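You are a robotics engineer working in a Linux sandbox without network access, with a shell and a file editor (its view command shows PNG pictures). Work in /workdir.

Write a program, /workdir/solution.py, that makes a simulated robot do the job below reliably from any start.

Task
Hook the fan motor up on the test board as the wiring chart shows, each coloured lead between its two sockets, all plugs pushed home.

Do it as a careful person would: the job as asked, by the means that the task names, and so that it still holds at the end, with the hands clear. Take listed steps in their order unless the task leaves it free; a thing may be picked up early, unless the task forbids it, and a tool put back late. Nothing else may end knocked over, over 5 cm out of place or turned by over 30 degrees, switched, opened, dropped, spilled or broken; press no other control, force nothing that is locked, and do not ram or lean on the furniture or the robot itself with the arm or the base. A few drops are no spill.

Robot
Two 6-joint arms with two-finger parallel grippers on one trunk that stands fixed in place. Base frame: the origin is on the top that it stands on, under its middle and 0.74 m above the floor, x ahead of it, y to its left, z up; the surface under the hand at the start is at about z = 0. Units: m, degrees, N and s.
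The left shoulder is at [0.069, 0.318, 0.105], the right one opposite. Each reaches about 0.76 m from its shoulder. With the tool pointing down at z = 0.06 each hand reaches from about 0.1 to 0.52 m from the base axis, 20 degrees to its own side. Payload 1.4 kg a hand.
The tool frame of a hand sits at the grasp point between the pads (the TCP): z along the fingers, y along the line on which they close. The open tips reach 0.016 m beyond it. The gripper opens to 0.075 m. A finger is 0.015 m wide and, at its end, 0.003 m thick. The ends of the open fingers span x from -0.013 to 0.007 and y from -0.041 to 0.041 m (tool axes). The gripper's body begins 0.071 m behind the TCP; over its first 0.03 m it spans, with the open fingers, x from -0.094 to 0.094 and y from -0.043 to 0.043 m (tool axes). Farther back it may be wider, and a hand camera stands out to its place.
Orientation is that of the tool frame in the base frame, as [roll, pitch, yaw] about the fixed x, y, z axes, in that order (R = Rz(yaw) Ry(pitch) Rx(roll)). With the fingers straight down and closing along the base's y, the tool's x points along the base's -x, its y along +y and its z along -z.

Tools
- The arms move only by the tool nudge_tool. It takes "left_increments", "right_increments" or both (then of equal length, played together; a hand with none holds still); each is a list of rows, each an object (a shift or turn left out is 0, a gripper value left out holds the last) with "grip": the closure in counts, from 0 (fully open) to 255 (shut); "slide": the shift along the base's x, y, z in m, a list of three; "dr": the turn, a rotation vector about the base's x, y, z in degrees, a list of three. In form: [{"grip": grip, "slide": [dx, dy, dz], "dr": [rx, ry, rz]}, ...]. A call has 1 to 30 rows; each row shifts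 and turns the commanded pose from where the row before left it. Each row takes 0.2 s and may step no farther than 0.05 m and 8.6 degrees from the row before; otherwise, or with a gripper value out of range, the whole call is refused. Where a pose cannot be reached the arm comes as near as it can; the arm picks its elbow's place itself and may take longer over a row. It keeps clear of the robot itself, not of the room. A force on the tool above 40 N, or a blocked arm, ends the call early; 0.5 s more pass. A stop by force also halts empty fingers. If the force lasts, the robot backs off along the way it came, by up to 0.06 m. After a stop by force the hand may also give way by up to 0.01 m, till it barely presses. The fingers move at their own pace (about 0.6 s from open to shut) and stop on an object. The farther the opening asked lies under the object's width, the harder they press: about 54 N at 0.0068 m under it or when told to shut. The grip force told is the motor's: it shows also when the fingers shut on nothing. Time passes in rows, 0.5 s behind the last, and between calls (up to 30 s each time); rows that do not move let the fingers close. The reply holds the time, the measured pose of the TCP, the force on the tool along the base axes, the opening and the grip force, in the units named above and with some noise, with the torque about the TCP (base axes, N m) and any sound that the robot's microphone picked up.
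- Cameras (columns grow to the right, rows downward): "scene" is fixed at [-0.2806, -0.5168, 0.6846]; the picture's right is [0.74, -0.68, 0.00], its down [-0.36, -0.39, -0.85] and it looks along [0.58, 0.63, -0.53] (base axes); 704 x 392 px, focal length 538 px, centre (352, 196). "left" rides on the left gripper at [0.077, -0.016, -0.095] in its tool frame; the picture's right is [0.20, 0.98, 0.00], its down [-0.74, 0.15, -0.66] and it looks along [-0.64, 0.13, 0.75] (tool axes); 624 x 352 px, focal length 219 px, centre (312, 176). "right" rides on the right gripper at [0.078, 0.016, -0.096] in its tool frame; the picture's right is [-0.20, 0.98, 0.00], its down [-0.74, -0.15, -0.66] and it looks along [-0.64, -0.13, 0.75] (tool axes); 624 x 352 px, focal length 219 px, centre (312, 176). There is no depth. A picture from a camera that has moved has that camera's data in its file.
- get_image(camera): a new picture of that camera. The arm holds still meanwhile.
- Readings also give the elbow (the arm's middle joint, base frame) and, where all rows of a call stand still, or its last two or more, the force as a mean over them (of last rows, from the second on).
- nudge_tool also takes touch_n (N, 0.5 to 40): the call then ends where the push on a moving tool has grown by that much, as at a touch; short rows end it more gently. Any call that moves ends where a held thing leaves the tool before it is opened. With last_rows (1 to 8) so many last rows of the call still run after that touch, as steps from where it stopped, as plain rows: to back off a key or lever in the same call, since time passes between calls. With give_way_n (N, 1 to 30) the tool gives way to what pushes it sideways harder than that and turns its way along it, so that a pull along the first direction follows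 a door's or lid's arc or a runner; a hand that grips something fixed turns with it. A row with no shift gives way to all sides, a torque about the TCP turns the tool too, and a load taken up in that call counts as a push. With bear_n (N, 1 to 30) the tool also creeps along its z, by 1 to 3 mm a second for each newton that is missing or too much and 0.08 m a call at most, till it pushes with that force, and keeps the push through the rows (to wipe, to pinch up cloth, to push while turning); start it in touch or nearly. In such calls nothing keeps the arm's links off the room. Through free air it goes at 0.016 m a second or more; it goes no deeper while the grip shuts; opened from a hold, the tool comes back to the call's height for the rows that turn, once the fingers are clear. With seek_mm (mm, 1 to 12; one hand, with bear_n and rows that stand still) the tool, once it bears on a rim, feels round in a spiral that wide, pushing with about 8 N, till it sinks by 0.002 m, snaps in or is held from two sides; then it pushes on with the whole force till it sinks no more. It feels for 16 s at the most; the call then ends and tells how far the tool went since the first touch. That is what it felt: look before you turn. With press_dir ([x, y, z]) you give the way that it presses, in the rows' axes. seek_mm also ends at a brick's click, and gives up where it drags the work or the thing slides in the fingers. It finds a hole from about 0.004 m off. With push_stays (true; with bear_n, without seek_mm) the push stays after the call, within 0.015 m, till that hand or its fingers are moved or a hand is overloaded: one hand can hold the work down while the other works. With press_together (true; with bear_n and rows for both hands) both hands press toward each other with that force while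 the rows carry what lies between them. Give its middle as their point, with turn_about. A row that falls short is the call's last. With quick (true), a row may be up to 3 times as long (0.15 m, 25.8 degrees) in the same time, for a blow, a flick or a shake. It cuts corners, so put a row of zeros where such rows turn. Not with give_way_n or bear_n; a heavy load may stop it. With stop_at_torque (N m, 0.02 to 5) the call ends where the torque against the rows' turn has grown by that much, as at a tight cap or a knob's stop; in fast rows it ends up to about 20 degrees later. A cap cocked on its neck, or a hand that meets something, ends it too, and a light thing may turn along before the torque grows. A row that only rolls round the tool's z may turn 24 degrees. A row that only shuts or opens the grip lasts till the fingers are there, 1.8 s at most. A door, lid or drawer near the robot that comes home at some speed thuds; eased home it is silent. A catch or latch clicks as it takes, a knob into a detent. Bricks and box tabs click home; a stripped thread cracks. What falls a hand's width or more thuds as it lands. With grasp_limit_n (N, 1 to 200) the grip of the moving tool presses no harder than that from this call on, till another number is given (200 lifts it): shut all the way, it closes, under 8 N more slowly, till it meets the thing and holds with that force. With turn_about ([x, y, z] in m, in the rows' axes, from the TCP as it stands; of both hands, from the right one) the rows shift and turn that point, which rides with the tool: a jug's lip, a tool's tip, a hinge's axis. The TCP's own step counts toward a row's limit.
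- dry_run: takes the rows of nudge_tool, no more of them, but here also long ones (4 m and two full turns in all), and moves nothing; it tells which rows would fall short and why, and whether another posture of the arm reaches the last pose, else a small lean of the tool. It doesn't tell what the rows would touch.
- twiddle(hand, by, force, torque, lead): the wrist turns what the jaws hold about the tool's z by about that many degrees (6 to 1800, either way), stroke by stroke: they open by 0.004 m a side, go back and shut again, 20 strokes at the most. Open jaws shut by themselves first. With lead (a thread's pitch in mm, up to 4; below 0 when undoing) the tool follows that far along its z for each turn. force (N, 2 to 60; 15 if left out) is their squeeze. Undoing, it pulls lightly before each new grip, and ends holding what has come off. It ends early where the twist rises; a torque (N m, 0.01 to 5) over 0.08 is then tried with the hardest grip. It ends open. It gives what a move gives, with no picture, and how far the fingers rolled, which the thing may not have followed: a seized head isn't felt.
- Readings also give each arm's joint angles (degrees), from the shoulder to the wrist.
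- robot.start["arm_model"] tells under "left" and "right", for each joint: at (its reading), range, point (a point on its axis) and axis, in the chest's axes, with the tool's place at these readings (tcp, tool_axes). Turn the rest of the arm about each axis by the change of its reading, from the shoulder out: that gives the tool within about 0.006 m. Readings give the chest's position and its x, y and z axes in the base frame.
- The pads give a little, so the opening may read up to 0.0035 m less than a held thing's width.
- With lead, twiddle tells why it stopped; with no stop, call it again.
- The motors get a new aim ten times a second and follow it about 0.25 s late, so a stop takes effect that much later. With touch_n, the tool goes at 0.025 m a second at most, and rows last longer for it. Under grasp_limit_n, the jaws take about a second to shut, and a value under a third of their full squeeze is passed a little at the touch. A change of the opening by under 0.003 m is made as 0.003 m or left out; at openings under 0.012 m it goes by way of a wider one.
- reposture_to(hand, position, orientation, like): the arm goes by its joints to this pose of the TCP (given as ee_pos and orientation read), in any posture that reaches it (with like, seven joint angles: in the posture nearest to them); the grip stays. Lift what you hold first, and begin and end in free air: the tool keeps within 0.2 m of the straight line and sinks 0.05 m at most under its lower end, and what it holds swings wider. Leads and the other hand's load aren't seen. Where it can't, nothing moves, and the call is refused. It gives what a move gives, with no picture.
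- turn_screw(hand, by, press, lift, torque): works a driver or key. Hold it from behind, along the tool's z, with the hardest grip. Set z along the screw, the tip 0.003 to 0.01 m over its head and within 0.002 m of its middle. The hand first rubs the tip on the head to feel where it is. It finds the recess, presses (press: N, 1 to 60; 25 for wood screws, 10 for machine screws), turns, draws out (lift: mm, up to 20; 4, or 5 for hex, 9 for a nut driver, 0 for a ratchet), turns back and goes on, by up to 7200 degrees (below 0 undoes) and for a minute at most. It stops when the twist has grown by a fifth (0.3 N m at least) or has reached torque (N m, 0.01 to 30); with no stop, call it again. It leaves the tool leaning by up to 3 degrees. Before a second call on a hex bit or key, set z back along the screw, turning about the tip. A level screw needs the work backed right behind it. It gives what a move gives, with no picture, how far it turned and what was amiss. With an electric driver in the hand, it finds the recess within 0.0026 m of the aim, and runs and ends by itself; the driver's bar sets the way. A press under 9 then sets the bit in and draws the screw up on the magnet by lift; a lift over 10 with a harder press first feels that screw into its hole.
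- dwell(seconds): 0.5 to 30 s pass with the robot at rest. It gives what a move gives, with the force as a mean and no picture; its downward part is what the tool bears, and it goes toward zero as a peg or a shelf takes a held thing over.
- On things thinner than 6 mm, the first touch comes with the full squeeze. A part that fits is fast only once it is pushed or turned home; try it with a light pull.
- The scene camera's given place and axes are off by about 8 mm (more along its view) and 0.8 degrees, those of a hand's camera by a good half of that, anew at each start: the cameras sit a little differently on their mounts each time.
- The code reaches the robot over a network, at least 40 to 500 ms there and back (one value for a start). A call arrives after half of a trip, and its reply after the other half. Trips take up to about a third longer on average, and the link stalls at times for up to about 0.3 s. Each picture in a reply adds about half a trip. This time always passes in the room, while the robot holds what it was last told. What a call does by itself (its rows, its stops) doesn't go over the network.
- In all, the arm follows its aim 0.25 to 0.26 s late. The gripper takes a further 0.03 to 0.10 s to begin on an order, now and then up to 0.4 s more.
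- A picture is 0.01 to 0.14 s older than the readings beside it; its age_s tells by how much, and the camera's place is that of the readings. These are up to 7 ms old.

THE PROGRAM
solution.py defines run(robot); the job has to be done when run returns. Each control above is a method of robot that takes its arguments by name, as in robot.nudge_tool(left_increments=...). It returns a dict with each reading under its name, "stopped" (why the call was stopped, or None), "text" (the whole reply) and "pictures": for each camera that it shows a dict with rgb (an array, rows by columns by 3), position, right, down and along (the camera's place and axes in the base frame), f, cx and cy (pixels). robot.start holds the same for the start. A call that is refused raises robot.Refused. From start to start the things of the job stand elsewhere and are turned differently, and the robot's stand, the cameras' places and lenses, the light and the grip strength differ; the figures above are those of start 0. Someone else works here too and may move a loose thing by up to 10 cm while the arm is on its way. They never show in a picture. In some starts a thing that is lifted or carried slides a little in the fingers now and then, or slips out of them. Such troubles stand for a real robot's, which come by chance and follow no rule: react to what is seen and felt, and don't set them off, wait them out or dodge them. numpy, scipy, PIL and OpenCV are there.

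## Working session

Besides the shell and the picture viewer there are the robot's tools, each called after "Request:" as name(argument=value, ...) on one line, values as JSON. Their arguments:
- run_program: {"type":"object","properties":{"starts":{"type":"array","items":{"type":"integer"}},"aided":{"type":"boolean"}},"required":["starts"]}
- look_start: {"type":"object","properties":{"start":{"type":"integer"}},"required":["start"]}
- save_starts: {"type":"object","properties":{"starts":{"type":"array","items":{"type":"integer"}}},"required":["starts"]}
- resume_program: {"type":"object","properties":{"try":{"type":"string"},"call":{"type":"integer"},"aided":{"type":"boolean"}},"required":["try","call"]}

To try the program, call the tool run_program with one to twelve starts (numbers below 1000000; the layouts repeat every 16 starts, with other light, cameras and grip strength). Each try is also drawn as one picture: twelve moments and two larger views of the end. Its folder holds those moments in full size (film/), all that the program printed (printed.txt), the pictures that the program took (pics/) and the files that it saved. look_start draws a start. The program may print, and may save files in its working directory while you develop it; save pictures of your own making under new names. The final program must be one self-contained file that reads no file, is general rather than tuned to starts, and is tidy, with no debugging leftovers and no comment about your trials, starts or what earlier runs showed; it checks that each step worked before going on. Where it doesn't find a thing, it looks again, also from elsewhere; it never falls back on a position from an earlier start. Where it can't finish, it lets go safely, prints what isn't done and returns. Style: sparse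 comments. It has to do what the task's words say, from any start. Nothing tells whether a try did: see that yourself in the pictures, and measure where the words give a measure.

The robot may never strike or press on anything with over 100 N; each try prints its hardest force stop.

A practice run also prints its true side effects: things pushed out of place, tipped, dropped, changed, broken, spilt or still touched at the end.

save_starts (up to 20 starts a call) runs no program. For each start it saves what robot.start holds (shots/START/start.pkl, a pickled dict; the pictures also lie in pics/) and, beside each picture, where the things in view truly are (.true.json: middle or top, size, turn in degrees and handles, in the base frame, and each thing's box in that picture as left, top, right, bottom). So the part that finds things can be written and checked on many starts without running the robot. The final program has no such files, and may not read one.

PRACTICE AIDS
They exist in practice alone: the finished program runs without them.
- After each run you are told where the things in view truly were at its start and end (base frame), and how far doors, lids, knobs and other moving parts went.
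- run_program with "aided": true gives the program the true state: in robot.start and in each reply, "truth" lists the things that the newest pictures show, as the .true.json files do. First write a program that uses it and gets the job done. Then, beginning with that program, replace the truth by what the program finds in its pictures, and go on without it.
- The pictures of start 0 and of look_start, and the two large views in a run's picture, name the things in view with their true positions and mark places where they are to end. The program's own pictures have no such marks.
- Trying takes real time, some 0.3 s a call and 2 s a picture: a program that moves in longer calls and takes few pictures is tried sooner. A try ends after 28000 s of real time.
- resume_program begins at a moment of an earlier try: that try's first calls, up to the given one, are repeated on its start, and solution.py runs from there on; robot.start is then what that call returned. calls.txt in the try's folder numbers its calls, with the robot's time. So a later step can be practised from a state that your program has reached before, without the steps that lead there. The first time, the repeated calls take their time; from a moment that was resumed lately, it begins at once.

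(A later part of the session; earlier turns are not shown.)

Request:
run_program(starts=[0,3,5,7,9,8], aided=true)

```text
start 0: the program ran to its end; ended at 111 s after 50 calls; force stops 0; side effects: none; picture: runs/020_start0/film.png
truly, at the start (base frame, m): brown patch lead middle [0.314, 0.638, 0.003]; brown banana plug middle [0.318, 0.522, 0.007], turned 7.0 degrees; brown banana plug middle [0.355, 0.53, 0.007], turned -161.0 degrees; blue patch lead middle [0.19, -0.098, 0.003]; blue banana plug middle [0.162, 0.014, 0.007], turned -172.0 degrees; blue banana plug middle [0.2, 0.017, 0.007], turned 3.0 degrees; white patch lead middle [0.501, 0.595, 0.003]; white banana plug middle [0.507, 0.48, 0.007], turned 8.0 degrees; white banana plug middle [0.544, 0.488, 0.007], turned -160.0 degrees; yellow patch lead middle [0.539, -0.155, 0.003]; yellow banana plug middle [0.456, -0.075, 0.007], turned -143.0 degrees; yellow banana plug middle [0.487, -0.052, 0.007], turned 35.0 degrees; red patch lead middle [0.154, 0.573, 0.003]; red banana plug middle [0.204, 0.469, 0.007], turned 35.0 degrees; red banana plug middle [0.236, 0.491, 0.007], turned -144.0 degrees; black patch lead middle [0.441, 0.638, 0.003]
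truly, at the end (base frame, m): brown patch lead middle [0.314, 0.638, 0.003]; brown banana plug middle [0.318, 0.522, 0.007], turned 7.0 degrees; brown banana plug middle [0.355, 0.53, 0.007], turned -161.0 degrees; blue patch lead middle [0.19, -0.098, 0.003]; blue banana plug middle [0.162, 0.014, 0.007], turned -172.0 degrees; blue banana plug middle [0.2, 0.017, 0.007], turned 3.0 degrees; white patch lead middle [0.501, 0.595, 0.003]; white banana plug middle [0.507, 0.48, 0.007], turned 8.0 degrees; white banana plug middle [0.544, 0.488, 0.007], turned -160.0 degrees; yellow patch lead middle [0.539, -0.155, 0.003]; yellow banana plug middle [0.456, -0.075, 0.007], turned -143.0 degrees; yellow banana plug middle [0.487, -0.052, 0.007], turned 35.0 degrees; red patch lead middle [0.154, 0.573, 0.003]; red banana plug middle [0.204, 0.469, 0.007], turned 35.0 degrees; red banana plug middle [0.236, 0.491, 0.007], turned -144.0 degrees; black patch lead middle [0.441, 0.638, 0.003]

start 3: the program ran to its end; ended at 96 s after 50 calls; force stops 0; side effects: none; picture: runs/020_start3/film.png
truly, at the start (base frame, m): brown patch lead middle [0.347, 0.178, 0.003]; brown banana plug middle [0.324, 0.065, 0.007], turned -7.0 degrees; brown banana plug middle [0.362, 0.064, 0.007], turned -174.0 degrees; blue patch lead middle [0.189, -0.56, 0.003]; blue banana plug middle [0.182, -0.445, 0.007], turned -179.0 degrees; blue banana plug middle [0.22, -0.449, 0.007], turned -8.0 degrees; white patch lead middle [0.517, 0.215, 0.004]; white banana plug middle [0.531, 0.1, 0.006], turned -172.0 degrees; white banana plug middle [0.564, 0.111, 0.007], turned -164.0 degrees; yellow patch lead middle [0.439, -0.578, 0.003]; yellow banana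 plug middle [0.432, -0.463, 0.007], turned 175.0 degrees; yellow banana plug middle [0.47, -0.467, 0.007], turned -7.0 degrees; red patch lead middle [0.239, 0.14, 0.003]; red banana plug middle [0.178, 0.042, 0.007], turned -23.0 degrees; red banana plug middle [0.213, 0.027, 0.007], turned 159.0 degrees; black patch lead middle [0.463, 0.204, 0.004]
truly, at the end (base frame, m): brown patch lead middle [0.347, 0.178, 0.003]; brown banana plug middle [0.324, 0.065, 0.007], turned -7.0 degrees; brown banana plug middle [0.362, 0.064, 0.007], turned -174.0 degrees; blue patch lead middle [0.189, -0.56, 0.003]; blue banana plug middle [0.182, -0.445, 0.007], turned -179.0 degrees; blue banana plug middle [0.22, -0.449, 0.007], turned -8.0 degrees; white patch lead middle [0.517, 0.215, 0.004]; white banana plug middle [0.531, 0.1, 0.006], turned -172.0 degrees; white banana plug middle [0.564, 0.111, 0.007], turned -164.0 degrees; yellow patch lead middle [0.439, -0.578, 0.003]; yellow banana plug middle [0.432, -0.463, 0.007], turned 175.0 degrees; yellow banana plug middle [0.47, -0.467, 0.007], turned -7.0 degrees; red patch lead middle [0.239, 0.14, 0.003]; red banana plug middle [0.178, 0.042, 0.007], turned -23.0 degrees; red banana plug middle [0.213, 0.027, 0.007], turned 159.0 degrees; black patch lead middle [0.463, 0.204, 0.004]

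start 5: the program crashed; ended at 60 s after 34 calls; force stops 1, the hardest at 60 N; side effects: none; picture: runs/020_start5/film.png
truly, at the start (base frame, m): brown patch lead middle [0.279, 0.615, 0.003]; brown banana plug middle [0.273, 0.499, 0.007], turned 2.0 degrees; brown banana plug middle [0.311, 0.503, 0.007], turned -166.0 degrees; blue patch lead middle [0.096, -0.079, 0.003]; blue banana plug middle [0.094, 0.037, 0.007], turned 178.0 degrees; blue banana plug middle [0.131, 0.031, 0.007], turned -10.0 degrees; white patch lead middle [0.432, 0.589, 0.003]; white banana plug middle [0.415, 0.475, 0.007], turned -4.0 degrees; white banana plug middle [0.453, 0.476, 0.007], turned -171.0 degrees; yellow patch lead middle [0.358, -0.135, 0.005]; yellow banana plug middle [0.359, -0.021, 0.006], turned 174.0 degrees; yellow banana plug middle [0.395, -0.025, 0.006], turned 171.0 degrees; red patch lead middle [0.168, 0.59, 0.003]; red banana plug middle [0.184, 0.475, 0.007], turned 17.0 degrees; red banana plug middle [0.22, 0.487, 0.007], turned -162.0 degrees; black patch lead middle [0.363, 0.595, 0.003]
truly, at the end (base frame, m): brown patch lead middle [0.279, 0.615, 0.003]; brown banana plug middle [0.273, 0.499, 0.007], turned 2.0 degrees; brown banana plug middle [0.311, 0.503, 0.007], turned -166.0 degrees; white patch lead middle [0.432, 0.589, 0.003]; white banana plug middle [0.415, 0.475, 0.007], turned -4.0 degrees; white banana plug middle [0.453, 0.476, 0.007], turned -171.0 degrees; yellow patch lead middle [0.358, -0.135, 0.005]; yellow banana plug middle [0.359, -0.021, 0.006], turned 174.0 degrees; yellow banana plug middle [0.395, -0.025, 0.006], turned 171.0 degrees; red patch lead middle [0.168, 0.59, 0.003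]; red banana plug middle [0.184, 0.475, 0.007], turned 17.0 degrees; red banana plug middle [0.22, 0.487, 0.007], turned -162.0 degrees; black patch lead middle [0.363, 0.595, 0.003]; black banana plug middle [0.344, 0.481, 0.007], turned -3.0 degrees; black banana plug middle [0.382, 0.481, 0.007], turned -176.0 degrees; purple patch lead middle [0.304, -0.162, 0.003]
Traceback (most recent call last):
  File "solution.py", line 623, in run
    a.run(cell.way_to(a,q[i],OPEN),hold=1); rep(a,'survey'); a.look(); left&=~seen[i]; say('left',left.sum(),len(T))
          ~~~~~~~~~~~^^^^^^^^^^^^^
  File "solution.py", line 485, in way_to
    self.park(self.other(arm))
    ~~~~~~~~~^^^^^^^^^^^^^^^^^
  File "solution.py", line 478, in park
    arm.run(self.route(arm, arm.want, best, arm.opening, 0.04))
    ~~~~~~~^^^^^^^^^^^^^^^^^^^^^^^^^^^^^^^^^^^^^^^^^^^^^^^^^^^^
  File "solution.py", line 341, in run
    raise Setback(f"the {self.side} arm stopped: {reply['stopped'] or 'out of reach'}")
<run_path>.Setback: the right arm stopped: stopped in row 25 (right hand): the force on the tool passed its limit at 60 N (the readings are from after the stop); the commanded pose is now the measured one

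start 7: the program ran to its end; ended at 88 s after 47 calls; force stops 0; side effects: none; picture: runs/020_start7/film.png
truly, at the start (base frame, m): brown patch lead middle [0.346, 0.323, 0.003]; brown banana plug middle [0.36, 0.208, 0.007], turned -4.0 degrees; blue patch lead middle [0.267, -0.507, 0.003]; blue banana plug middle [0.252, -0.392, 0.007], turned -175.0 degrees; blue banana plug middle [0.29, -0.394, 0.007], turned -3.0 degrees; white patch lead middle [0.489, 0.306, 0.003]; white banana plug middle [0.491, 0.189, 0.007], turned -174.0 degrees; white banana plug middle [0.521, 0.197, 0.007], turned 6.0 degrees; yellow patch lead middle [0.465, -0.439, 0.003]; yellow banana plug middle [0.455, -0.323, 0.007], turned 175.0 degrees; yellow banana plug middle [0.493, -0.327, 0.007], turned -7.0 degrees; red patch lead middle [0.212, 0.244, 0.003]; red banana plug middle [0.137, 0.155, 0.007], turned -31.0 degrees; red banana plug middle [0.17, 0.136, 0.007], turned 150.0 degrees; black patch lead middle [0.389, 0.296, 0.006]; black banana plug middle [0.398, 0.183, 0.007], turned 11.0 degrees
truly, at the end (base frame, m): brown patch lead middle [0.346, 0.323, 0.003]; brown banana plug middle [0.322, 0.209, 0.007], turned -47.0 degrees; brown banana plug middle [0.36, 0.208, 0.007], turned -4.0 degrees; blue patch lead middle [0.267, -0.507, 0.003]; blue banana plug middle [0.252, -0.392, 0.007], turned -175.0 degrees; blue banana plug middle [0.29, -0.394, 0.007], turned -3.0 degrees; white patch lead middle [0.489, 0.306, 0.003]; white banana plug middle [0.491, 0.189, 0.007], turned -174.0 degrees; white banana plug middle [0.521, 0.197, 0.007], turned 6.0 degrees; yellow patch lead middle [0.465, -0.439, 0.003]; yellow banana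 plug middle [0.455, -0.323, 0.007], turned 175.0 degrees; yellow banana plug middle [0.493, -0.327, 0.007], turned -7.0 degrees; red patch lead middle [0.212, 0.244, 0.003]; red banana plug middle [0.137, 0.155, 0.007], turned -31.0 degrees; red banana plug middle [0.17, 0.136, 0.007], turned 150.0 degrees; black patch lead middle [0.389, 0.296, 0.006]

start 9: the program crashed; ended at 80 s after 38 calls; force stops 0; side effects: none; picture: runs/020_start9/film.png
truly, at the start (base frame, m): brown patch lead middle [0.307, 0.609, 0.003]; brown banana plug middle [0.267, 0.501, 0.007], turned 173.0 degrees; brown banana plug middle [0.304, 0.493, 0.007], turned 173.0 degrees; blue patch lead middle [0.06, -0.09, 0.003]; blue banana plug middle [0.104, 0.016, 0.007], turned 154.0 degrees; blue banana plug middle [0.137, -0.004, 0.007], turned -34.0 degrees; white patch lead middle [0.432, 0.612, 0.003]; white banana plug middle [0.433, 0.497, 0.007], turned 5.0 degrees; white banana plug middle [0.47, 0.503, 0.007], turned -162.0 degrees; yellow patch lead middle [0.446, -0.178, 0.003]; yellow banana plug middle [0.421, -0.065, 0.007], turned -176.0 degrees; yellow banana plug middle [0.459, -0.063, 0.007], turned 2.0 degrees; red patch lead middle [0.186, 0.62, 0.003]; red banana plug middle [0.153, 0.509, 0.007], turned -8.0 degrees; red banana plug middle [0.19, 0.505, 0.007], turned 173.0 degrees; black patch lead middle [0.369, 0.616, 0.003]
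truly, at the end (base frame, m): brown patch lead middle [0.307, 0.609, 0.003]; brown banana plug middle [0.267, 0.501, 0.007], turned 173.0 degrees; brown banana plug middle [0.304, 0.493, 0.007], turned 173.0 degrees; blue patch lead middle [0.06, -0.09, 0.003]; blue banana plug middle [0.104, 0.016, 0.007], turned 154.0 degrees; blue banana plug middle [0.137, -0.004, 0.007], turned -34.0 degrees; white patch lead middle [0.432, 0.612, 0.003]; white banana plug middle [0.433, 0.497, 0.007], turned 5.0 degrees; white banana plug middle [0.47, 0.503, 0.007], turned -162.0 degrees; yellow patch lead middle [0.446, -0.178, 0.003]; yellow banana plug middle [0.421, -0.065, 0.007], turned -176.0 degrees; yellow banana plug middle [0.459, -0.063, 0.007], turned 2.0 degrees; red patch lead middle [0.186, 0.62, 0.003]; red banana plug middle [0.153, 0.509, 0.007], turned -8.0 degrees; red banana plug middle [0.19, 0.505, 0.007], turned 173.0 degrees; black patch lead middle [0.369, 0.616, 0.003]
Traceback (most recent call last):
  File "solution.py", line 623, in run
    a.run(cell.way_to(a,q[i],OPEN),hold=1); rep(a,'survey'); a.look(); left&=~seen[i]; say('left',left.sum(),len(T))
          ~~~~~~~~~~~^^^^^^^^^^^^^
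  File "solution.py", line 485, in way_to
    self.park(self.other(arm))
    ~~~~~~~~~^^^^^^^^^^^^^^^^^
  File "solution.py", line 478, in park
    arm.run(self.route(arm, arm.want, best, arm.opening, 0.04))
    ~~~~~~~^^^^^^^^^^^^^^^^^^^^^^^^^^^^^^^^^^^^^^^^^^^^^^^^^^^^
  File "solution.py", line 341, in run
    raise Setback(f"the {self.side} arm stopped: {reply['stopped'] or 'out of reach'}")
<run_path>.Setback: the right arm stopped: out of reach

start 8: the program ran to its end; ended at 92 s after 48 calls; force stops 0; side effects: none; picture: runs/020_start8/film.png
truly, at the start (base frame, m): brown patch lead middle [0.34, 0.397, 0.003]; brown banana plug middle [0.315, 0.284, 0.007], turned -8.0 degrees; brown banana plug middle [0.352, 0.282, 0.007], turned -176.0 degrees; blue patch lead middle [0.184, -0.321, 0.003]; blue banana plug middle [0.174, -0.206, 0.007], turned -178.0 degrees; blue banana plug middle [0.212, -0.209, 0.007], turned -6.0 degrees; white patch lead middle [0.502, 0.38, 0.003]; white banana plug middle [0.495, 0.265, 0.007], turned 1.0 degrees; white banana plug middle [0.533, 0.268, 0.007], turned -166.0 degrees; yellow patch lead middle [0.467, -0.339, 0.003]; yellow banana plug middle [0.509, -0.231, 0.007], turned 153.0 degrees; yellow banana plug middle [0.542, -0.25, 0.007], turned -32.0 degrees; red patch lead middle [0.192, 0.284, 0.003]; red banana plug middle [0.151, 0.176, 0.007], turned -12.0 degrees; red banana plug middle [0.188, 0.168, 0.007], turned 170.0 degrees; black patch lead middle [0.428, 0.429, 0.003]
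truly, at the end (base frame, m): brown patch lead middle [0.34, 0.397, 0.003]; brown banana plug middle [0.315, 0.284, 0.007], turned -8.0 degrees; brown banana plug middle [0.352, 0.282, 0.007], turned -176.0 degrees; blue patch lead middle [0.184, -0.321, 0.003]; blue banana plug middle [0.174, -0.206, 0.007], turned -178.0 degrees; blue banana plug middle [0.212, -0.209, 0.007], turned -6.0 degrees; white patch lead middle [0.502, 0.38, 0.003]; white banana plug middle [0.495, 0.265, 0.007], turned 1.0 degrees; white banana plug middle [0.533, 0.268, 0.007], turned -166.0 degrees; yellow patch lead middle [0.467, -0.339, 0.003]; yellow banana plug middle [0.509, -0.231, 0.007], turned 153.0 degrees; yellow banana plug middle [0.542, -0.25, 0.007], turned -32.0 degrees; red patch lead middle [0.192, 0.284, 0.003]; red banana plug middle [0.151, 0.176, 0.007], turned -12.0 degrees; red banana plug middle [0.188, 0.168, 0.007], turned 170.0 degrees; black patch lead middle [0.428, 0.429, 0.003]
```

```bash
cd /workdir; for d in runs/020*; do echo $d; grep -vE "survey|^left|CHECK" $d/say.txt | cut -c1-260; done
```

```text
runs/020_start0
board 13.996371269226074 [0.302 0.248 0.   ]
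#16 28.3 l cal p[318.9  56.  165.9] e[-1.2 -0.7 -1.6] r[-0.2  0.3  0. ] F[-1.7  4.  -2.3] op 0.0749 gf 0.0 
8 0.15072539088736647 True [  1.7  -3.   12.1 -27.7  34.5  41.5   6.   -4.7 -12.4   7.8  -2.5  -1.7   5.3  -2.2  -1.3   3.1  -2.3   0.    0.7   2.7] [0.3018 0.2299 0.0073] trim [ 0.0136  0.0559 -0.0262  0.168   0.2746  0.0017] cpu 0.78457844
#35 69.5 r cal p[331.  160.2 155.5] e[0.1 1.1 3.9] r[ 1.  -0.1 -0.3] F[-2.9 -7.4 -4. ] op 0.0749 gf 0.1 
8 0.23851084378131307 True [-19.2  15.1  -8.7  17.2 -54.2 -72.5  -1.5   2.4   2.   -4.   -1.    1.2   8.1  -0.1   2.5   2.   -2.8   3.4   1.4  -2.4] [0.2981 0.2273 0.0018] trim [ 0.0561  0.3437 -0.3903  0.235   0.1705 -0.1141] cpu 1.0099783560000002
runs/020_start3
board 13.97530746459961 [ 0.3   -0.179  0.   ]
#17 34.6 l cal p[ 354.5 -180.7  153.7] e[ 0.7  0.1 -3.4] r[ 0.1  0.6 -0.4] F[ 0.7 -0.2  0. ] op 0.075 gf 0.0 
8 0.24059274393539457 True [  3.8   3.9  -2.2 -50.8  19.1  -0.6  -4.   -3.1  -8.2   7.   -2.1   2.9   4.3  -0.6   2.9   0.8  -2.7  -0.4  -0.2   0.7] [ 0.3089 -0.1751  0.0016] trim [ 0.0504  0.0695 -0.3886  0.274   0.0441  0.0217] cpu 0.8848968269999999
#35 71.0 r cal p[ 346.2 -293.8  146.8] e[-1.6 -0.7 -1.2] r[-0.3  0.5 -0.2] F[ 4.  -0.7  2. ] op 0.075 gf 0.0 
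8 0.24001781269417677 True [-16.   -8.4  -2.9  59.5  -6.5 -31.2   1.1   3.6   4.1   6.9  -0.7  -6.    3.9  -2.2   0.9   4.3  -2.3   6.5  -1.1  -6.4] [ 0.2926 -0.179  -0.0201] trim [-0.0932  0.0236 -0.2416  0.0391 -0.1475 -0.2691] cpu 0.9838333950000002
runs/020_start5
board 13.470542907714844 [0.244 0.233 0.   ]
#16 24.4 l cal p[339.3 343.1 164.2] e[ 1.   0.1 -2.8] r[0.2 0.3 0. ] F[-3.4 -7.7 -2.2] op 0.0751 gf 0.0 
8 0.20785521785354885 True [  1.    2.1   4.7 -26.1  11.9  20.    0.2  -1.6  -3.1  -6.1   1.2   4.8   2.4  -5.    2.4   3.   -2.5  -0.3   0.2   2.2] [0.2516 0.2269 0.0024] trim [ 0.0082  0.0066  0.0036  0.0402 -0.2257 -0.1141] cpu 0.759921551
#33 53.7 r cal p[283.1 158.4 147. ] e[-0.4 -0.7 -6.9] r[-0.5  1.   0.1] F[3.5 6.6 3.8] op 0.0751 gf 0.0 
8 0.3279625530984447 True [  4.8  17.5  -2.   -4.   40.9 -27.1   0.    3.7  -2.4  -7.8  -1.7  -4.4  13.8 -16.7   5.3   5.7  -2.7   1.1   1.5   0.8] [ 0.2499  0.2238 -0.0062] trim [ 0.1074 -0.213  -0.1554 -0.0566  0.1551 -0.0961] cpu 0.9727949309999999
runs/020_start7
board 12.000749588012695 [ 0.308 -0.078  0.   ]
#18 37.5 l cal p[ 382.7 -114.2  149.2] e[-0.4  1.2  3.4] r[-0.   0.1 -0.1] F[-2.2  3.9 -1.2] op 0.075 gf 0.1 
8 0.5596377812031648 True [   1.9   20.    -4.5   52.6    7.3 -107.4    1.9   -1.9    2.1   -1.4  -10.1   -2.7   -0.3   -5.7    7.     5.3   -5.1    0.9   -0.2   -1. ] [ 0.2851 -0.0718  0.0105] trim [ 0.0092 -0.5469  0.481  -0.0903  0.2694  0.0873] cpu 0.85477
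#35 72.0 r cal p[ 367.5 -142.5  135. ] e[-0.9 -0.4  2.6] r[ 0.4 -0.5 -0.3] F[-4.8 -0.3 -1.6] op 0.075 gf 0.1 
8 0.29154665376594835 True [ 19.9   0.8   9.1  11.4  37.9 -25.9   1.1   3.4  -2.    1.4   3.7  -5.4   0.7  -5.6   3.6   2.4  -3.   -2.1   1.5   0.4] [ 0.2867 -0.0736  0.0095] trim [-0.2127  0.3389 -0.4214  0.2501  0.0185 -0.3565] cpu 0.9992470949999999
runs/020_start8
board 13.99895191192627 [0.3   0.022 0.   ]
#16 29.7 l cal p[270.7 164.  143. ] e[0.1 0.4 0.5] r[ 0.1 -0.2  0.1] F[ 1.5 -2.   2.2] op 0.075 gf 0.0 
8 0.1921094632851492 True [ -2.9   2.8  -1.9  44.1   1.6 -47.    2.9  -7.1  -5.    1.2  -0.2   8.6   5.   -7.1   1.5   3.4  -3.    0.5  -0.2  -2.4] [ 0.2864  0.0281 -0.0028] trim [ 0.0692  0.0293 -0.0883 -0.0431 -0.1304 -0.0768] cpu 0.851384555
#35 71.8 r cal p[ 246.7 -172.3  170.7] e[-1.7 -0.4 -0.4] r[-0.3  0.6  0.2] F[3.3 1.6 2.4] op 0.075 gf 0.0 
8 0.32355491504218037 True [ 10.1   4.3   9.6  24.1  44.1 -18.5   3.7   4.1  -3.5   2.   -4.4  -7.4  10.5   4.5   3.1   0.9  -3.2  -1.4   2.4   0.1] [ 0.2875  0.0264 -0.0015] trim [ 0.027  -0.0532  0.043  -0.2996 -0.1476  0.0916] cpu 1.0255628500000002
runs/020_start9
board 13.06604290008545 [0.219 0.204 0.   ]
#17 33.5 l cal p[277.5 249.4 147.1] e[-1.1 -0.2  2.2] r[ 0.3 -0.   0.2] F[2.4 1.9 3.2] op 0.075 gf 0.0 
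8 0.21524474109207858 True [ -0.4  -5.7  15.2 -35.8 -24.2  59.3   6.2   1.2  -5.1   2.   -9.5   5.3   0.4  -3.8   1.1  -0.9  -2.7  -1.2  -0.7  -0.1] [ 0.2495  0.2208 -0.0062] trim [-0.3568  0.0364 -0.075   0.201  -0.5617 -0.4487] cpu 0.794242263
#35 70.1 r cal p[328.9 172.8 139.8] e[1.2 0.  4.1] r[ 0.8 -0.2 -0.3] F[1.2 1.3 1.6] op 0.075 gf 0.0 
8 0.17211447053168882 True [-1.6 19.8 -4.2 -5.8 11.6 -3.5 -4.9 -0.9 10.6  7.   3.6 -1.4  6.9 -6.  -1.2  2.1 -2.3 -0.7 -2.8  1.8] [ 0.2504  0.2243 -0.0017] trim [-0.0383  0.2836 -0.4776  0.2779  0.011  -0.0631] cpu 0.9986340319999998
```

```bash
cd /workdir && ls && wc -l src/*.py exp/*.py && ls runs
```

```text
__pycache__
dev.py
exp
lst.py
mg.py
mk.sh
mont.py
old
pics
runs
sh.py
shots
sim.py
solution.py
src
start0
tmp
  113 src/arm.py
   45 src/base0.py
  211 src/cell.py
   39 src/devtools.py
   53 src/expbase.py
  107 src/kin.py
  139 src/see.py
   24 exp/e1.py
   19 exp/e10.py
   21 exp/e11.py
   22 exp/e12.py
   26 exp/e13.py
   15 exp/e14.py
   29 exp/e15.py
   21 exp/e2.py
   30 exp/e3.py
   17 exp/e4.py
   17 exp/e5.py
   23 exp/e6.py
   19 exp/e7.py
   19 exp/e8.py
   19 exp/e9.py
   17 exp/s1.py
 1045 total
002_start1
003_start8
004_start8
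005_start0
005_start3
005_start8
006_start8
007_start8
008_start8
009_start8
010_start8
011_start8
012_start8
013_start8
014_start8
015_start8
016_start8
017_start8
018_start8
019_start8
020_start0
020_start3
020_start5
020_start7
020_start8
020_start9
```

```bash
cd /workdir && cat src/kin.py src/see.py src/arm.py
```

```text
import math
import numpy as np
import cv2
from scipy.optimize import least_squares
from scipy.spatial.transform import Rotation

UP = np.array([0.0, 0.0, 1.0])


def norm(v):
    return np.linalg.norm(v, axis=-1)


def unit(v):
    return v / (norm(v)[..., None] + 1e-12)


def vector(*parts):
    return np.stack(np.broadcast_arrays(*parts), -1).astype(float)


def level(angle):
    return vector(np.cos(angle), np.sin(angle), 0)


def bearing(v):
    return np.arctan2(v[..., 1], v[..., 0])


def wrap(a):
    return (a + math.pi) % (2 * math.pi) - math.pi


def rot(vec):
    return Rotation.from_rotvec(vec).as_matrix()


def rotvec(R):
    return Rotation.from_matrix(R).as_rotvec()


def tool_axes(heading, lean, tilt=0.0):
    """Tool frame whose camera looks toward `heading`; a lean lowers the camera, a tilt lowers one finger."""
    return Rotation.from_euler("ZXY", vector(heading, tilt, -lean)).as_matrix() * [-1, 1, -1]


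class Chain:
    """Kinematics of one arm, from the robot's own arm model. Poses and joint vectors may come in stacks."""

    def __init__(self, model, chest):
        self.used = [i for i, axis in enumerate(model["axis"]) if np.linalg.norm(axis) > 0.5]
        self.axis = unit(np.array(model["axis"])[self.used])
        self.point = np.array([model["point"][i] for i in self.used]) + chest
        self.at = np.radians([model["at"][i] for i in self.used])
        self.lo, self.hi = np.radians([model["range"][i] for i in self.used]).T
        self.tcp = np.array(model["tcp"]) + chest
        self.axes = Rotation.from_matrix(np.array(model["tool_axes"]).T).as_matrix()
        self.base = self.point[0] * [1, 1, 0]
        z = self.axes[:, 2]
        along = np.linalg.lstsq(np.c_[z, -self.axis[4]], self.point[4] - self.point[5], rcond=None)[0][0]
        wrist = self.point[5] + along * z
        self.wrist = (wrist - self.tcp) @ self.axes
        self.shoulder = norm((self.point[1] - self.base)[:2]), self.point[1][2]
        self.links = norm(np.diff([*self.point[1:4], wrist], axis=0))
        self.zero = self._angles(self.tcp, self.axes)
        self.sign = np.sign(wrap(self._angles(*self.forward(self.at + 0.01 * np.eye(6))) - self.zero).diagonal())

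    def frames(self, q):
        """Tool pose, and a point on each joint's axis with that axis."""
        angle = (q - self.at)[..., None, None]
        cross = np.cross(np.eye(3), self.axis[:, None])
        steps = np.eye(3) + np.sin(angle) * cross + (1 - np.cos(angle)) * (cross @ cross)
        R, p = np.eye(3), np.broadcast_to(self.point[0], (*steps.shape[:-3], 3))
        points, axes = [], []
        for i, link in enumerate(np.diff(self.point, axis=0, append=[self.tcp])):
            R = R @ steps[..., i, :, :]
            points.append(p)
            axes.append(R @ self.axis[i])
            p = p + R @ link
        return p, R @ self.axes, np.stack(points, -2), np.stack(axes, -2)

    def forward(self, q):
        return self.frames(q)[:2]

    def _angles(self, p, R):
        w = p + R @ self.wrist - self.base
        turn, z = bearing(w), R[..., 2]
        pitch = np.arctan2((z * level(turn)).sum(-1), -z[..., 2])
        swing = np.arcsin(np.clip((z * level(turn + math.pi / 2)).sum(-1), -1, 1))
        a, b, c = self.links
        r = norm(w[..., :2]) - c * np.sin(pitch) - self.shoulder[0]
        h = w[..., 2] + c * np.cos(pitch) - self.shoulder[1]
        d = np.hypot(r, h)
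        d = np.where((d > abs(a - b) + 1e-3) & (d < a + b - 1e-4), d, np.nan)
        upper = np.arctan2(h, r) + np.arccos((a * a + d * d - b * b) / (2 * a * d))
        elbow = np.arccos((a * a + b * b - d * d) / (2 * a * b))
        hinge = np.cos(pitch)[..., None] * level(turn) + np.sin(pitch)[..., None] * UP
        roll = np.arctan2((R[..., 1] * hinge).sum(-1), -(R[..., 0] * hinge).sum(-1))
        return vector(turn, upper, elbow, pitch - upper - elbow, swing, roll)

    def inverse(self, p, R):
        middle = (self.lo + self.hi) / 2
        return middle + wrap(self.at + self.sign * (self._angles(p, R) - self.zero) - middle)

    def slack(self, q):
        """Distance to the nearest joint limit, in radians; negative where out of reach."""
        return np.nan_to_num(np.minimum(q - self.lo, self.hi - q).min(-1), nan=-1.0)


DECK = 0.046
SOCKETS = {name: np.array([0.0, y, DECK]) for name, y in
           zip("N L IN 1 2 3 A B".split(), (0.154, 0.118, 0.054, 0.018, -0.018, -0.054, -0.118, -0.154))}
SOCKETS.update({name: np.array([0.118, 0.084 - 0.036 * i, DECK])
                for i, name in enumerate("COM LOW MID HI RUN AUX".split())})
SOCKET_XYZ = np.array(list(SOCKETS.values()))
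SOCKET_TINT = np.array([-0.15] * 2 + [0.0] * 4 + [-0.9] * 2 + [0.33] * 6)


class View:
    """A picture with the best known pose of its camera."""

    def __init__(self, picture, position=None, axes=None):
        self.rgb = picture["rgb"]
        self.f, self.centre = picture["f"], np.array([picture["cx"], picture["cy"]])
        given = Rotation.from_matrix(np.c_[picture["right"], picture["down"], picture["along"]]).as_matrix()
        self.position = np.array(picture["position"], float) if position is None else position
        self.axes = given if axes is None else axes
        self.log = np.log(self.rgb.astype(np.float32) + 8)

    def project(self, points, position=None, axes=None):
        d = (points - (self.position if position is None else position)) @ (self.axes if axes is None else axes)
        return self.centre + self.f * d[..., :2] / np.maximum(d[..., 2:], 1e-3)

    def ray(self, uv):
        uv = np.asarray(uv, float)
        return np.concatenate([(uv - self.centre) / self.f, np.ones_like(uv[..., :1])], -1) @ self.axes.T

    def on_plane(self, uv, z):
        d = self.ray(uv)
        return self.position + d * (z - self.position[2]) / d[..., 2:]

    def shows(self, points, margin=2):
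        uv = self.project(points)
        return ((uv > margin) & (uv < np.array(self.rgb.shape[1::-1]) - margin)).all(-1)

    def sample(self, image, points):
        uv = np.clip(self.project(points) - 0.5, -1e3, 1e4).astype(np.float32)
        return cv2.remap(image, uv[..., 0], uv[..., 1], cv2.INTER_LINEAR, borderMode=cv2.BORDER_REPLICATE)


def plane_grid(x0, x1, y0, y1, z, step):
    return np.stack(np.broadcast_arrays(np.arange(x0, x1, step)[:, None], np.arange(y0, y1, step)[None], z), -1)


def ring(inner, outer, angle=0.0, spread=4.0):
    y, x = np.mgrid[-13:14, -13:14]
    r = np.hypot(x, y)
    k = np.clip(r - inner + 0.5, 0, 1) * np.clip(outer - r + 0.5, 0, 1) * (abs(wrap(np.arctan2(y, x) - angle)) < spread)
    return (k / k.sum()).astype(np.float32)


DISC_SECTORS = [ring(9.8, 11.8, a, 0.5) - ring(4.5, 6.8, a, 0.6) for a in np.arange(8) * math.pi / 4]


def disc_maps(view, grid):
    """On a millimetre grid: how much each spot looks like a socket's dark disc, and the tint round it."""
    flat = view.sample(view.log, grid)
    grey = flat.mean(2)
    sectors = np.sort([cv2.filter2D(grey, -1, k) for k in DISC_SECTORS], 0)
    seen = cv2.erode(view.shows(grid).astype(np.uint8), np.ones((21, 21), np.uint8))
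    tint = cv2.filter2D(flat[..., 2] - flat[..., 0], -1, ring(9.8, 11.8))
    return np.minimum(1.5 * sectors[0], sectors[2]) * seen, tint


def find_board(view):
    """The number of sockets that agree, and x, y and yaw of the middle of the near row."""
    grid = plane_grid(0.1, 0.65, -0.6, 0.6, DECK, 0.001)
    score, tint = disc_maps(view, grid)
    layers = {t: cv2.dilate(np.clip(score / 0.3, 0, 1) * (abs(tint - t) < 0.35), np.ones((7, 7), np.uint8))
              for t in set(SOCKET_TINT)}
    best = (0.0, None)
    for yaw in np.radians([0, -2, 2, -4, 4, -7, 7, -10, 10]):
        cells = np.round(SOCKET_XYZ @ rot([0, 0, yaw]).T * 1000).astype(int)
        votes = sum(np.roll(layers[t], (-i, -j), (0, 1)) for (i, j, _), t in zip(cells, SOCKET_TINT))
        votes = cv2.GaussianBlur(votes, (0, 0), 1.5)
        top = np.unravel_index(votes.argmax(), votes.shape)
        if votes[top] > best[0] + 0.5:
            best = (float(votes[top]), np.r_[grid[top][:2], yaw])
    return best


def find_discs(view, sockets, reach):
    """Rows of pixel position and tint, for the dark discs within reach of these sockets."""
    (x0, y0, _), (x1, y1, _) = sockets.min(0) - reach - 0.015, sockets.max(0) + reach + 0.015
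    grid = plane_grid(x0, x1, y0, y1, sockets[0, 2], 0.001)
    score, tint = disc_maps(view, grid)
    turn = np.arange(24) * math.pi / 12
    spokes, radii = np.c_[np.cos(turn), np.sin(turn), 0 * turn], np.arange(0.0052, 0.0115, 0.0003)
    basis = np.c_[np.ones(24), spokes[:, :2], np.cos(2 * turn), np.sin(2 * turn)]
    grey, found = np.exp(view.log.mean(2)), []
    for i, j in np.argwhere((score == cv2.dilate(score, np.ones((15, 15), np.uint8))) & (score > 0.2)):
        spot = grid[i, j].copy()
        for _ in range(2):
            edge = np.maximum(np.diff(view.sample(grey, spot + spokes[:, None] * radii[:, None])), 0) ** 3 + 1e-9
            rim = edge @ (radii[1:] - 0.00015) / edge.sum(1)
            fit = np.linalg.lstsq(basis, rim, rcond=None)[0]
            spot[:2] += fit[1:3]
        if np.std(rim - basis @ fit) < 0.0004:
            found.append([*view.project(spot), tint[i, j]])
    return np.array(found).reshape(-1, 3)


def match_sockets(view, sockets, shift, turn):
    """Which sockets the picture shows, and where; the camera may be off by this shift and turn."""
    reach = min(0.06, 3 * shift + 0.6 * turn)
    discs = find_discs(view, sockets, reach)
    if not len(discs):
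        return np.zeros(0, int), np.zeros((0, 2))
    sigma = np.array([shift] * 3 + [turn] * 3)
    barred = 1e3 * ((abs(discs[:, 2:] - SOCKET_TINT) > 0.35) | ((sockets - view.position) @ view.axes[:, 2] < 0.02))
    apart = np.linalg.norm(view.on_plane(discs[:, :2], sockets[0, 2])[:, None] - sockets, axis=2)

    def predict(x):
        return view.project(sockets, view.position + x[:3], rot(x[3:]) @ view.axes)

    best = (0.0, [])
    for seed in np.argwhere((apart < reach) & (barred == 0)):
        pairs, x = [tuple(seed)], np.zeros(6)
        if pairs[0] in best[1]:
            continue
        for _ in range(5):
            uv = predict(x)
            J = np.stack([(predict(x + 1e-5 * e) - uv) / 1e-5 for e in np.eye(6)], -1)
            d, s = np.array(pairs).T
            A, r = J[s].reshape(-1, 6) / 0.6, (discs[d, :2] - uv[s]).ravel() / 0.6
            cov = np.linalg.inv(A.T @ A + np.diag(sigma ** -2.0))
            x = x + cov @ (A.T @ r - x / sigma ** 2)
            miss = discs[:, None, :2] - predict(x)
            weight = np.linalg.inv(J @ cov @ J.transpose(0, 2, 1) + np.eye(2))
            m = np.einsum("dsi,sij,dsj->ds", miss, weight, miss) + barred
            pairs = [(i, j) for i, j in enumerate(m.argmin(1)) if m[i, j] < 10 and m[:, j].argmin() == i] or pairs
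        score = sum(8 - m[i, j] / 2 for i, j in pairs) - ((x / sigma) ** 2).sum() / 2
        if score > best[0]:
            best = (score, pairs)
    d, s = np.array(best[1], int).reshape(-1, 2).T
    return s, discs[d, :2]


# Calibration terms of an arm: joint offsets, camera shift and turn on its mount, sag and play, shift of its base.
ERROR_SIGMA = np.array([0.015] * 3 + [0.045] * 3 + [0.006] * 3 + [0.008] * 3 + [0.006] * 2 + [0.003] * 3 + [0.004] * 3)
JOINT_LAG = np.radians([0.19, 0.55, 0.55, 0.38, 0.29, 0.3])
JOINT_STEP = np.radians([5, 5, 5, 7, 7, 8])
OPEN = 0.075


class Setback(Exception):
    """A step did not work; the job may try again."""


class Arm:
    """One arm: turns readings into true poses, and true targets into rows for the robot."""

    def __init__(self, robot, side):
        self.robot, self.side = robot, side
        self.chain = Chain(robot.start["arm_model"][side], np.array(robot.start["chest position"]))
        self.error, self.sightings, self.tip_pixels = np.zeros(len(ERROR_SIGMA)), [], None
        self.play, self.way, self.trim = 0.0, np.zeros(6), np.zeros(6)
        self.note(robot.start)
        self.aim, self.want = self.read, self.q
        self.lens = View(robot.start["pictures"][side])
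        p, R = self.read
        self.mount = (self.lens.position - p) @ R, R.T @ self.lens.axes

    def note(self, reply):
        self.read = (np.array(reply[self.side + "_ee_pos"]),
                     Rotation.from_euler("xyz", reply[self.side + "_orientation"], degrees=True).as_matrix())
        self.q = self.chain.inverse(*self.read)
        if np.isnan(self.q).any():
            self.q = np.radians(reply[self.side + "_joint angles"])[self.chain.used]
        self.opening = reply[self.side + "_opening"]
        self.force = np.array(reply[self.side + "_ft_force"])

    def loads(self, q):
        p, R, points, axes = self.chain.frames(q)
        lever = (p + R @ [-0.04, 0, -0.1])[..., None, :] - points[..., 3:5, :]
        torque = (np.cross(lever, -10 * UP) * axes[..., 3:5, :]).sum(-1)
        return np.concatenate([torque, np.tanh(torque / 0.1), np.full_like(torque[..., :1], self.play)], -1)

    @staticmethod
    def offsets(error, loads):
        extra = error[12:17] * loads
        return error[:6] + vector(extra[..., 4], 0, 0, extra[..., 0] + extra[..., 2], extra[..., 1] + extra[..., 3], 0)

    def pose(self, q=None, loads=None, error=None):
        """True pose of the tool at these joint readings."""
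        q, error = self.q if q is None else q, self.error if error is None else error
        p, R = self.chain.forward(q + self.offsets(error, self.loads(q) if loads is None else loads))
        return p + error[17:], R

    def joints(self, p, R):
        q = self.chain.inverse(p - self.error[17:], R)
        return q - self.offsets(self.error, self.loads(q))

    def camera(self, p, R, error=None):
        error = self.error if error is None else error
        return p + R @ (self.mount[0] + error[6:9]), R @ rot(error[9:12]) @ self.mount[1]

    def look(self):
        """A new picture, placed by the calibration."""
        view = View(self.robot.get_image(camera=self.side)["pictures"][self.side])
        R = view.axes @ self.mount[1].T
        q = self.chain.inverse(view.position - R @ self.mount[0], R)
        self.q = self.q if np.isnan(q).any() else q
        view.q, view.loads, view.tool, view.opening = self.q, self.loads(self.q), self.pose(), self.opening
        view.position, view.axes = self.camera(*view.tool)
        return view

    def run(self, path, grip=None, hold=0, free=True, **options):
        """Plays joint vectors, a row each, ahead of the joints' friction; in free air it also learns their offsets."""
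        rows = []
        for q in path:
            step = q - self.want
            self.way = np.clip(self.way + step / 0.002, -1, 1) if free else self.way
            self.play = float(np.clip(self.play + step[0] / 0.006, -1, 1))
            command = np.clip(q + self.trim + self.way * JOINT_LAG, self.chain.lo + 0.004, self.chain.hi - 0.004)
            p, R = self.chain.forward(command)
            shift, turn = p - self.aim[0], rotvec(R @ self.aim[1].T)
            n = math.ceil(max(norm(shift) / 0.049, norm(turn) / 0.148, 1e-3))
            rows += [{"slide": (shift / n).tolist(), "dr": np.degrees(turn / n).tolist()} for _ in range(n)]
            self.aim, self.want = (p, R), q
        rows += [{"slide": [0.0, 0.0, 0.0]} for _ in range(hold)]
        if grip is not None:
            rows = [dict(row, grip=int(np.clip(round(255 * (1 - grip / OPEN)), 0, 255))) for row in rows]
        self.heard = ""
        for i in range(0, len(rows), 30):
            reply = self.robot.nudge_tool(**{self.side + "_increments": rows[i:i + 30]}, **options)
            self.note(reply)
            self.heard += "".join(line for line in reply["text"].splitlines() if line.startswith("heard"))
            if reply["stopped"] or "out of reach" in reply["text"]:
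                self.aim, self.want, self.trim, self.way = self.read, self.q, np.zeros(6), np.zeros(6)
                raise Setback(f"the {self.side} arm stopped: {reply['stopped'] or 'out of reach'}")
        if free and len(path):
            self.trim += 0.6 * np.clip(self.want - self.q, -0.012, 0.012)

    def line(self, p, R, step=0.025, start=None):
        """Joint vectors along the straight way to this pose."""
        p0, R0 = self.pose(self.want if start is None else start)
        turn = rotvec(R @ R0.T)
        n = math.ceil(max(norm(p - p0) / step, norm(turn) / 0.13, 1e-3))
        t = np.arange(1, n + 1)[:, None] / n
        path = self.joints(p0 + t * (p - p0), rot(t * turn) @ R0)
        if self.chain.slack(path).min() < 0.005:
            raise Setback(f"the {self.side} arm cannot go straight there")
        return list(path)


def sweep(q0, q1):
    n = math.ceil(max((abs(q1 - q0) / JOINT_STEP).max(), 1e-3))
    return [q0 + (q1 - q0) * k / n for k in range(1, n + 1)]
```

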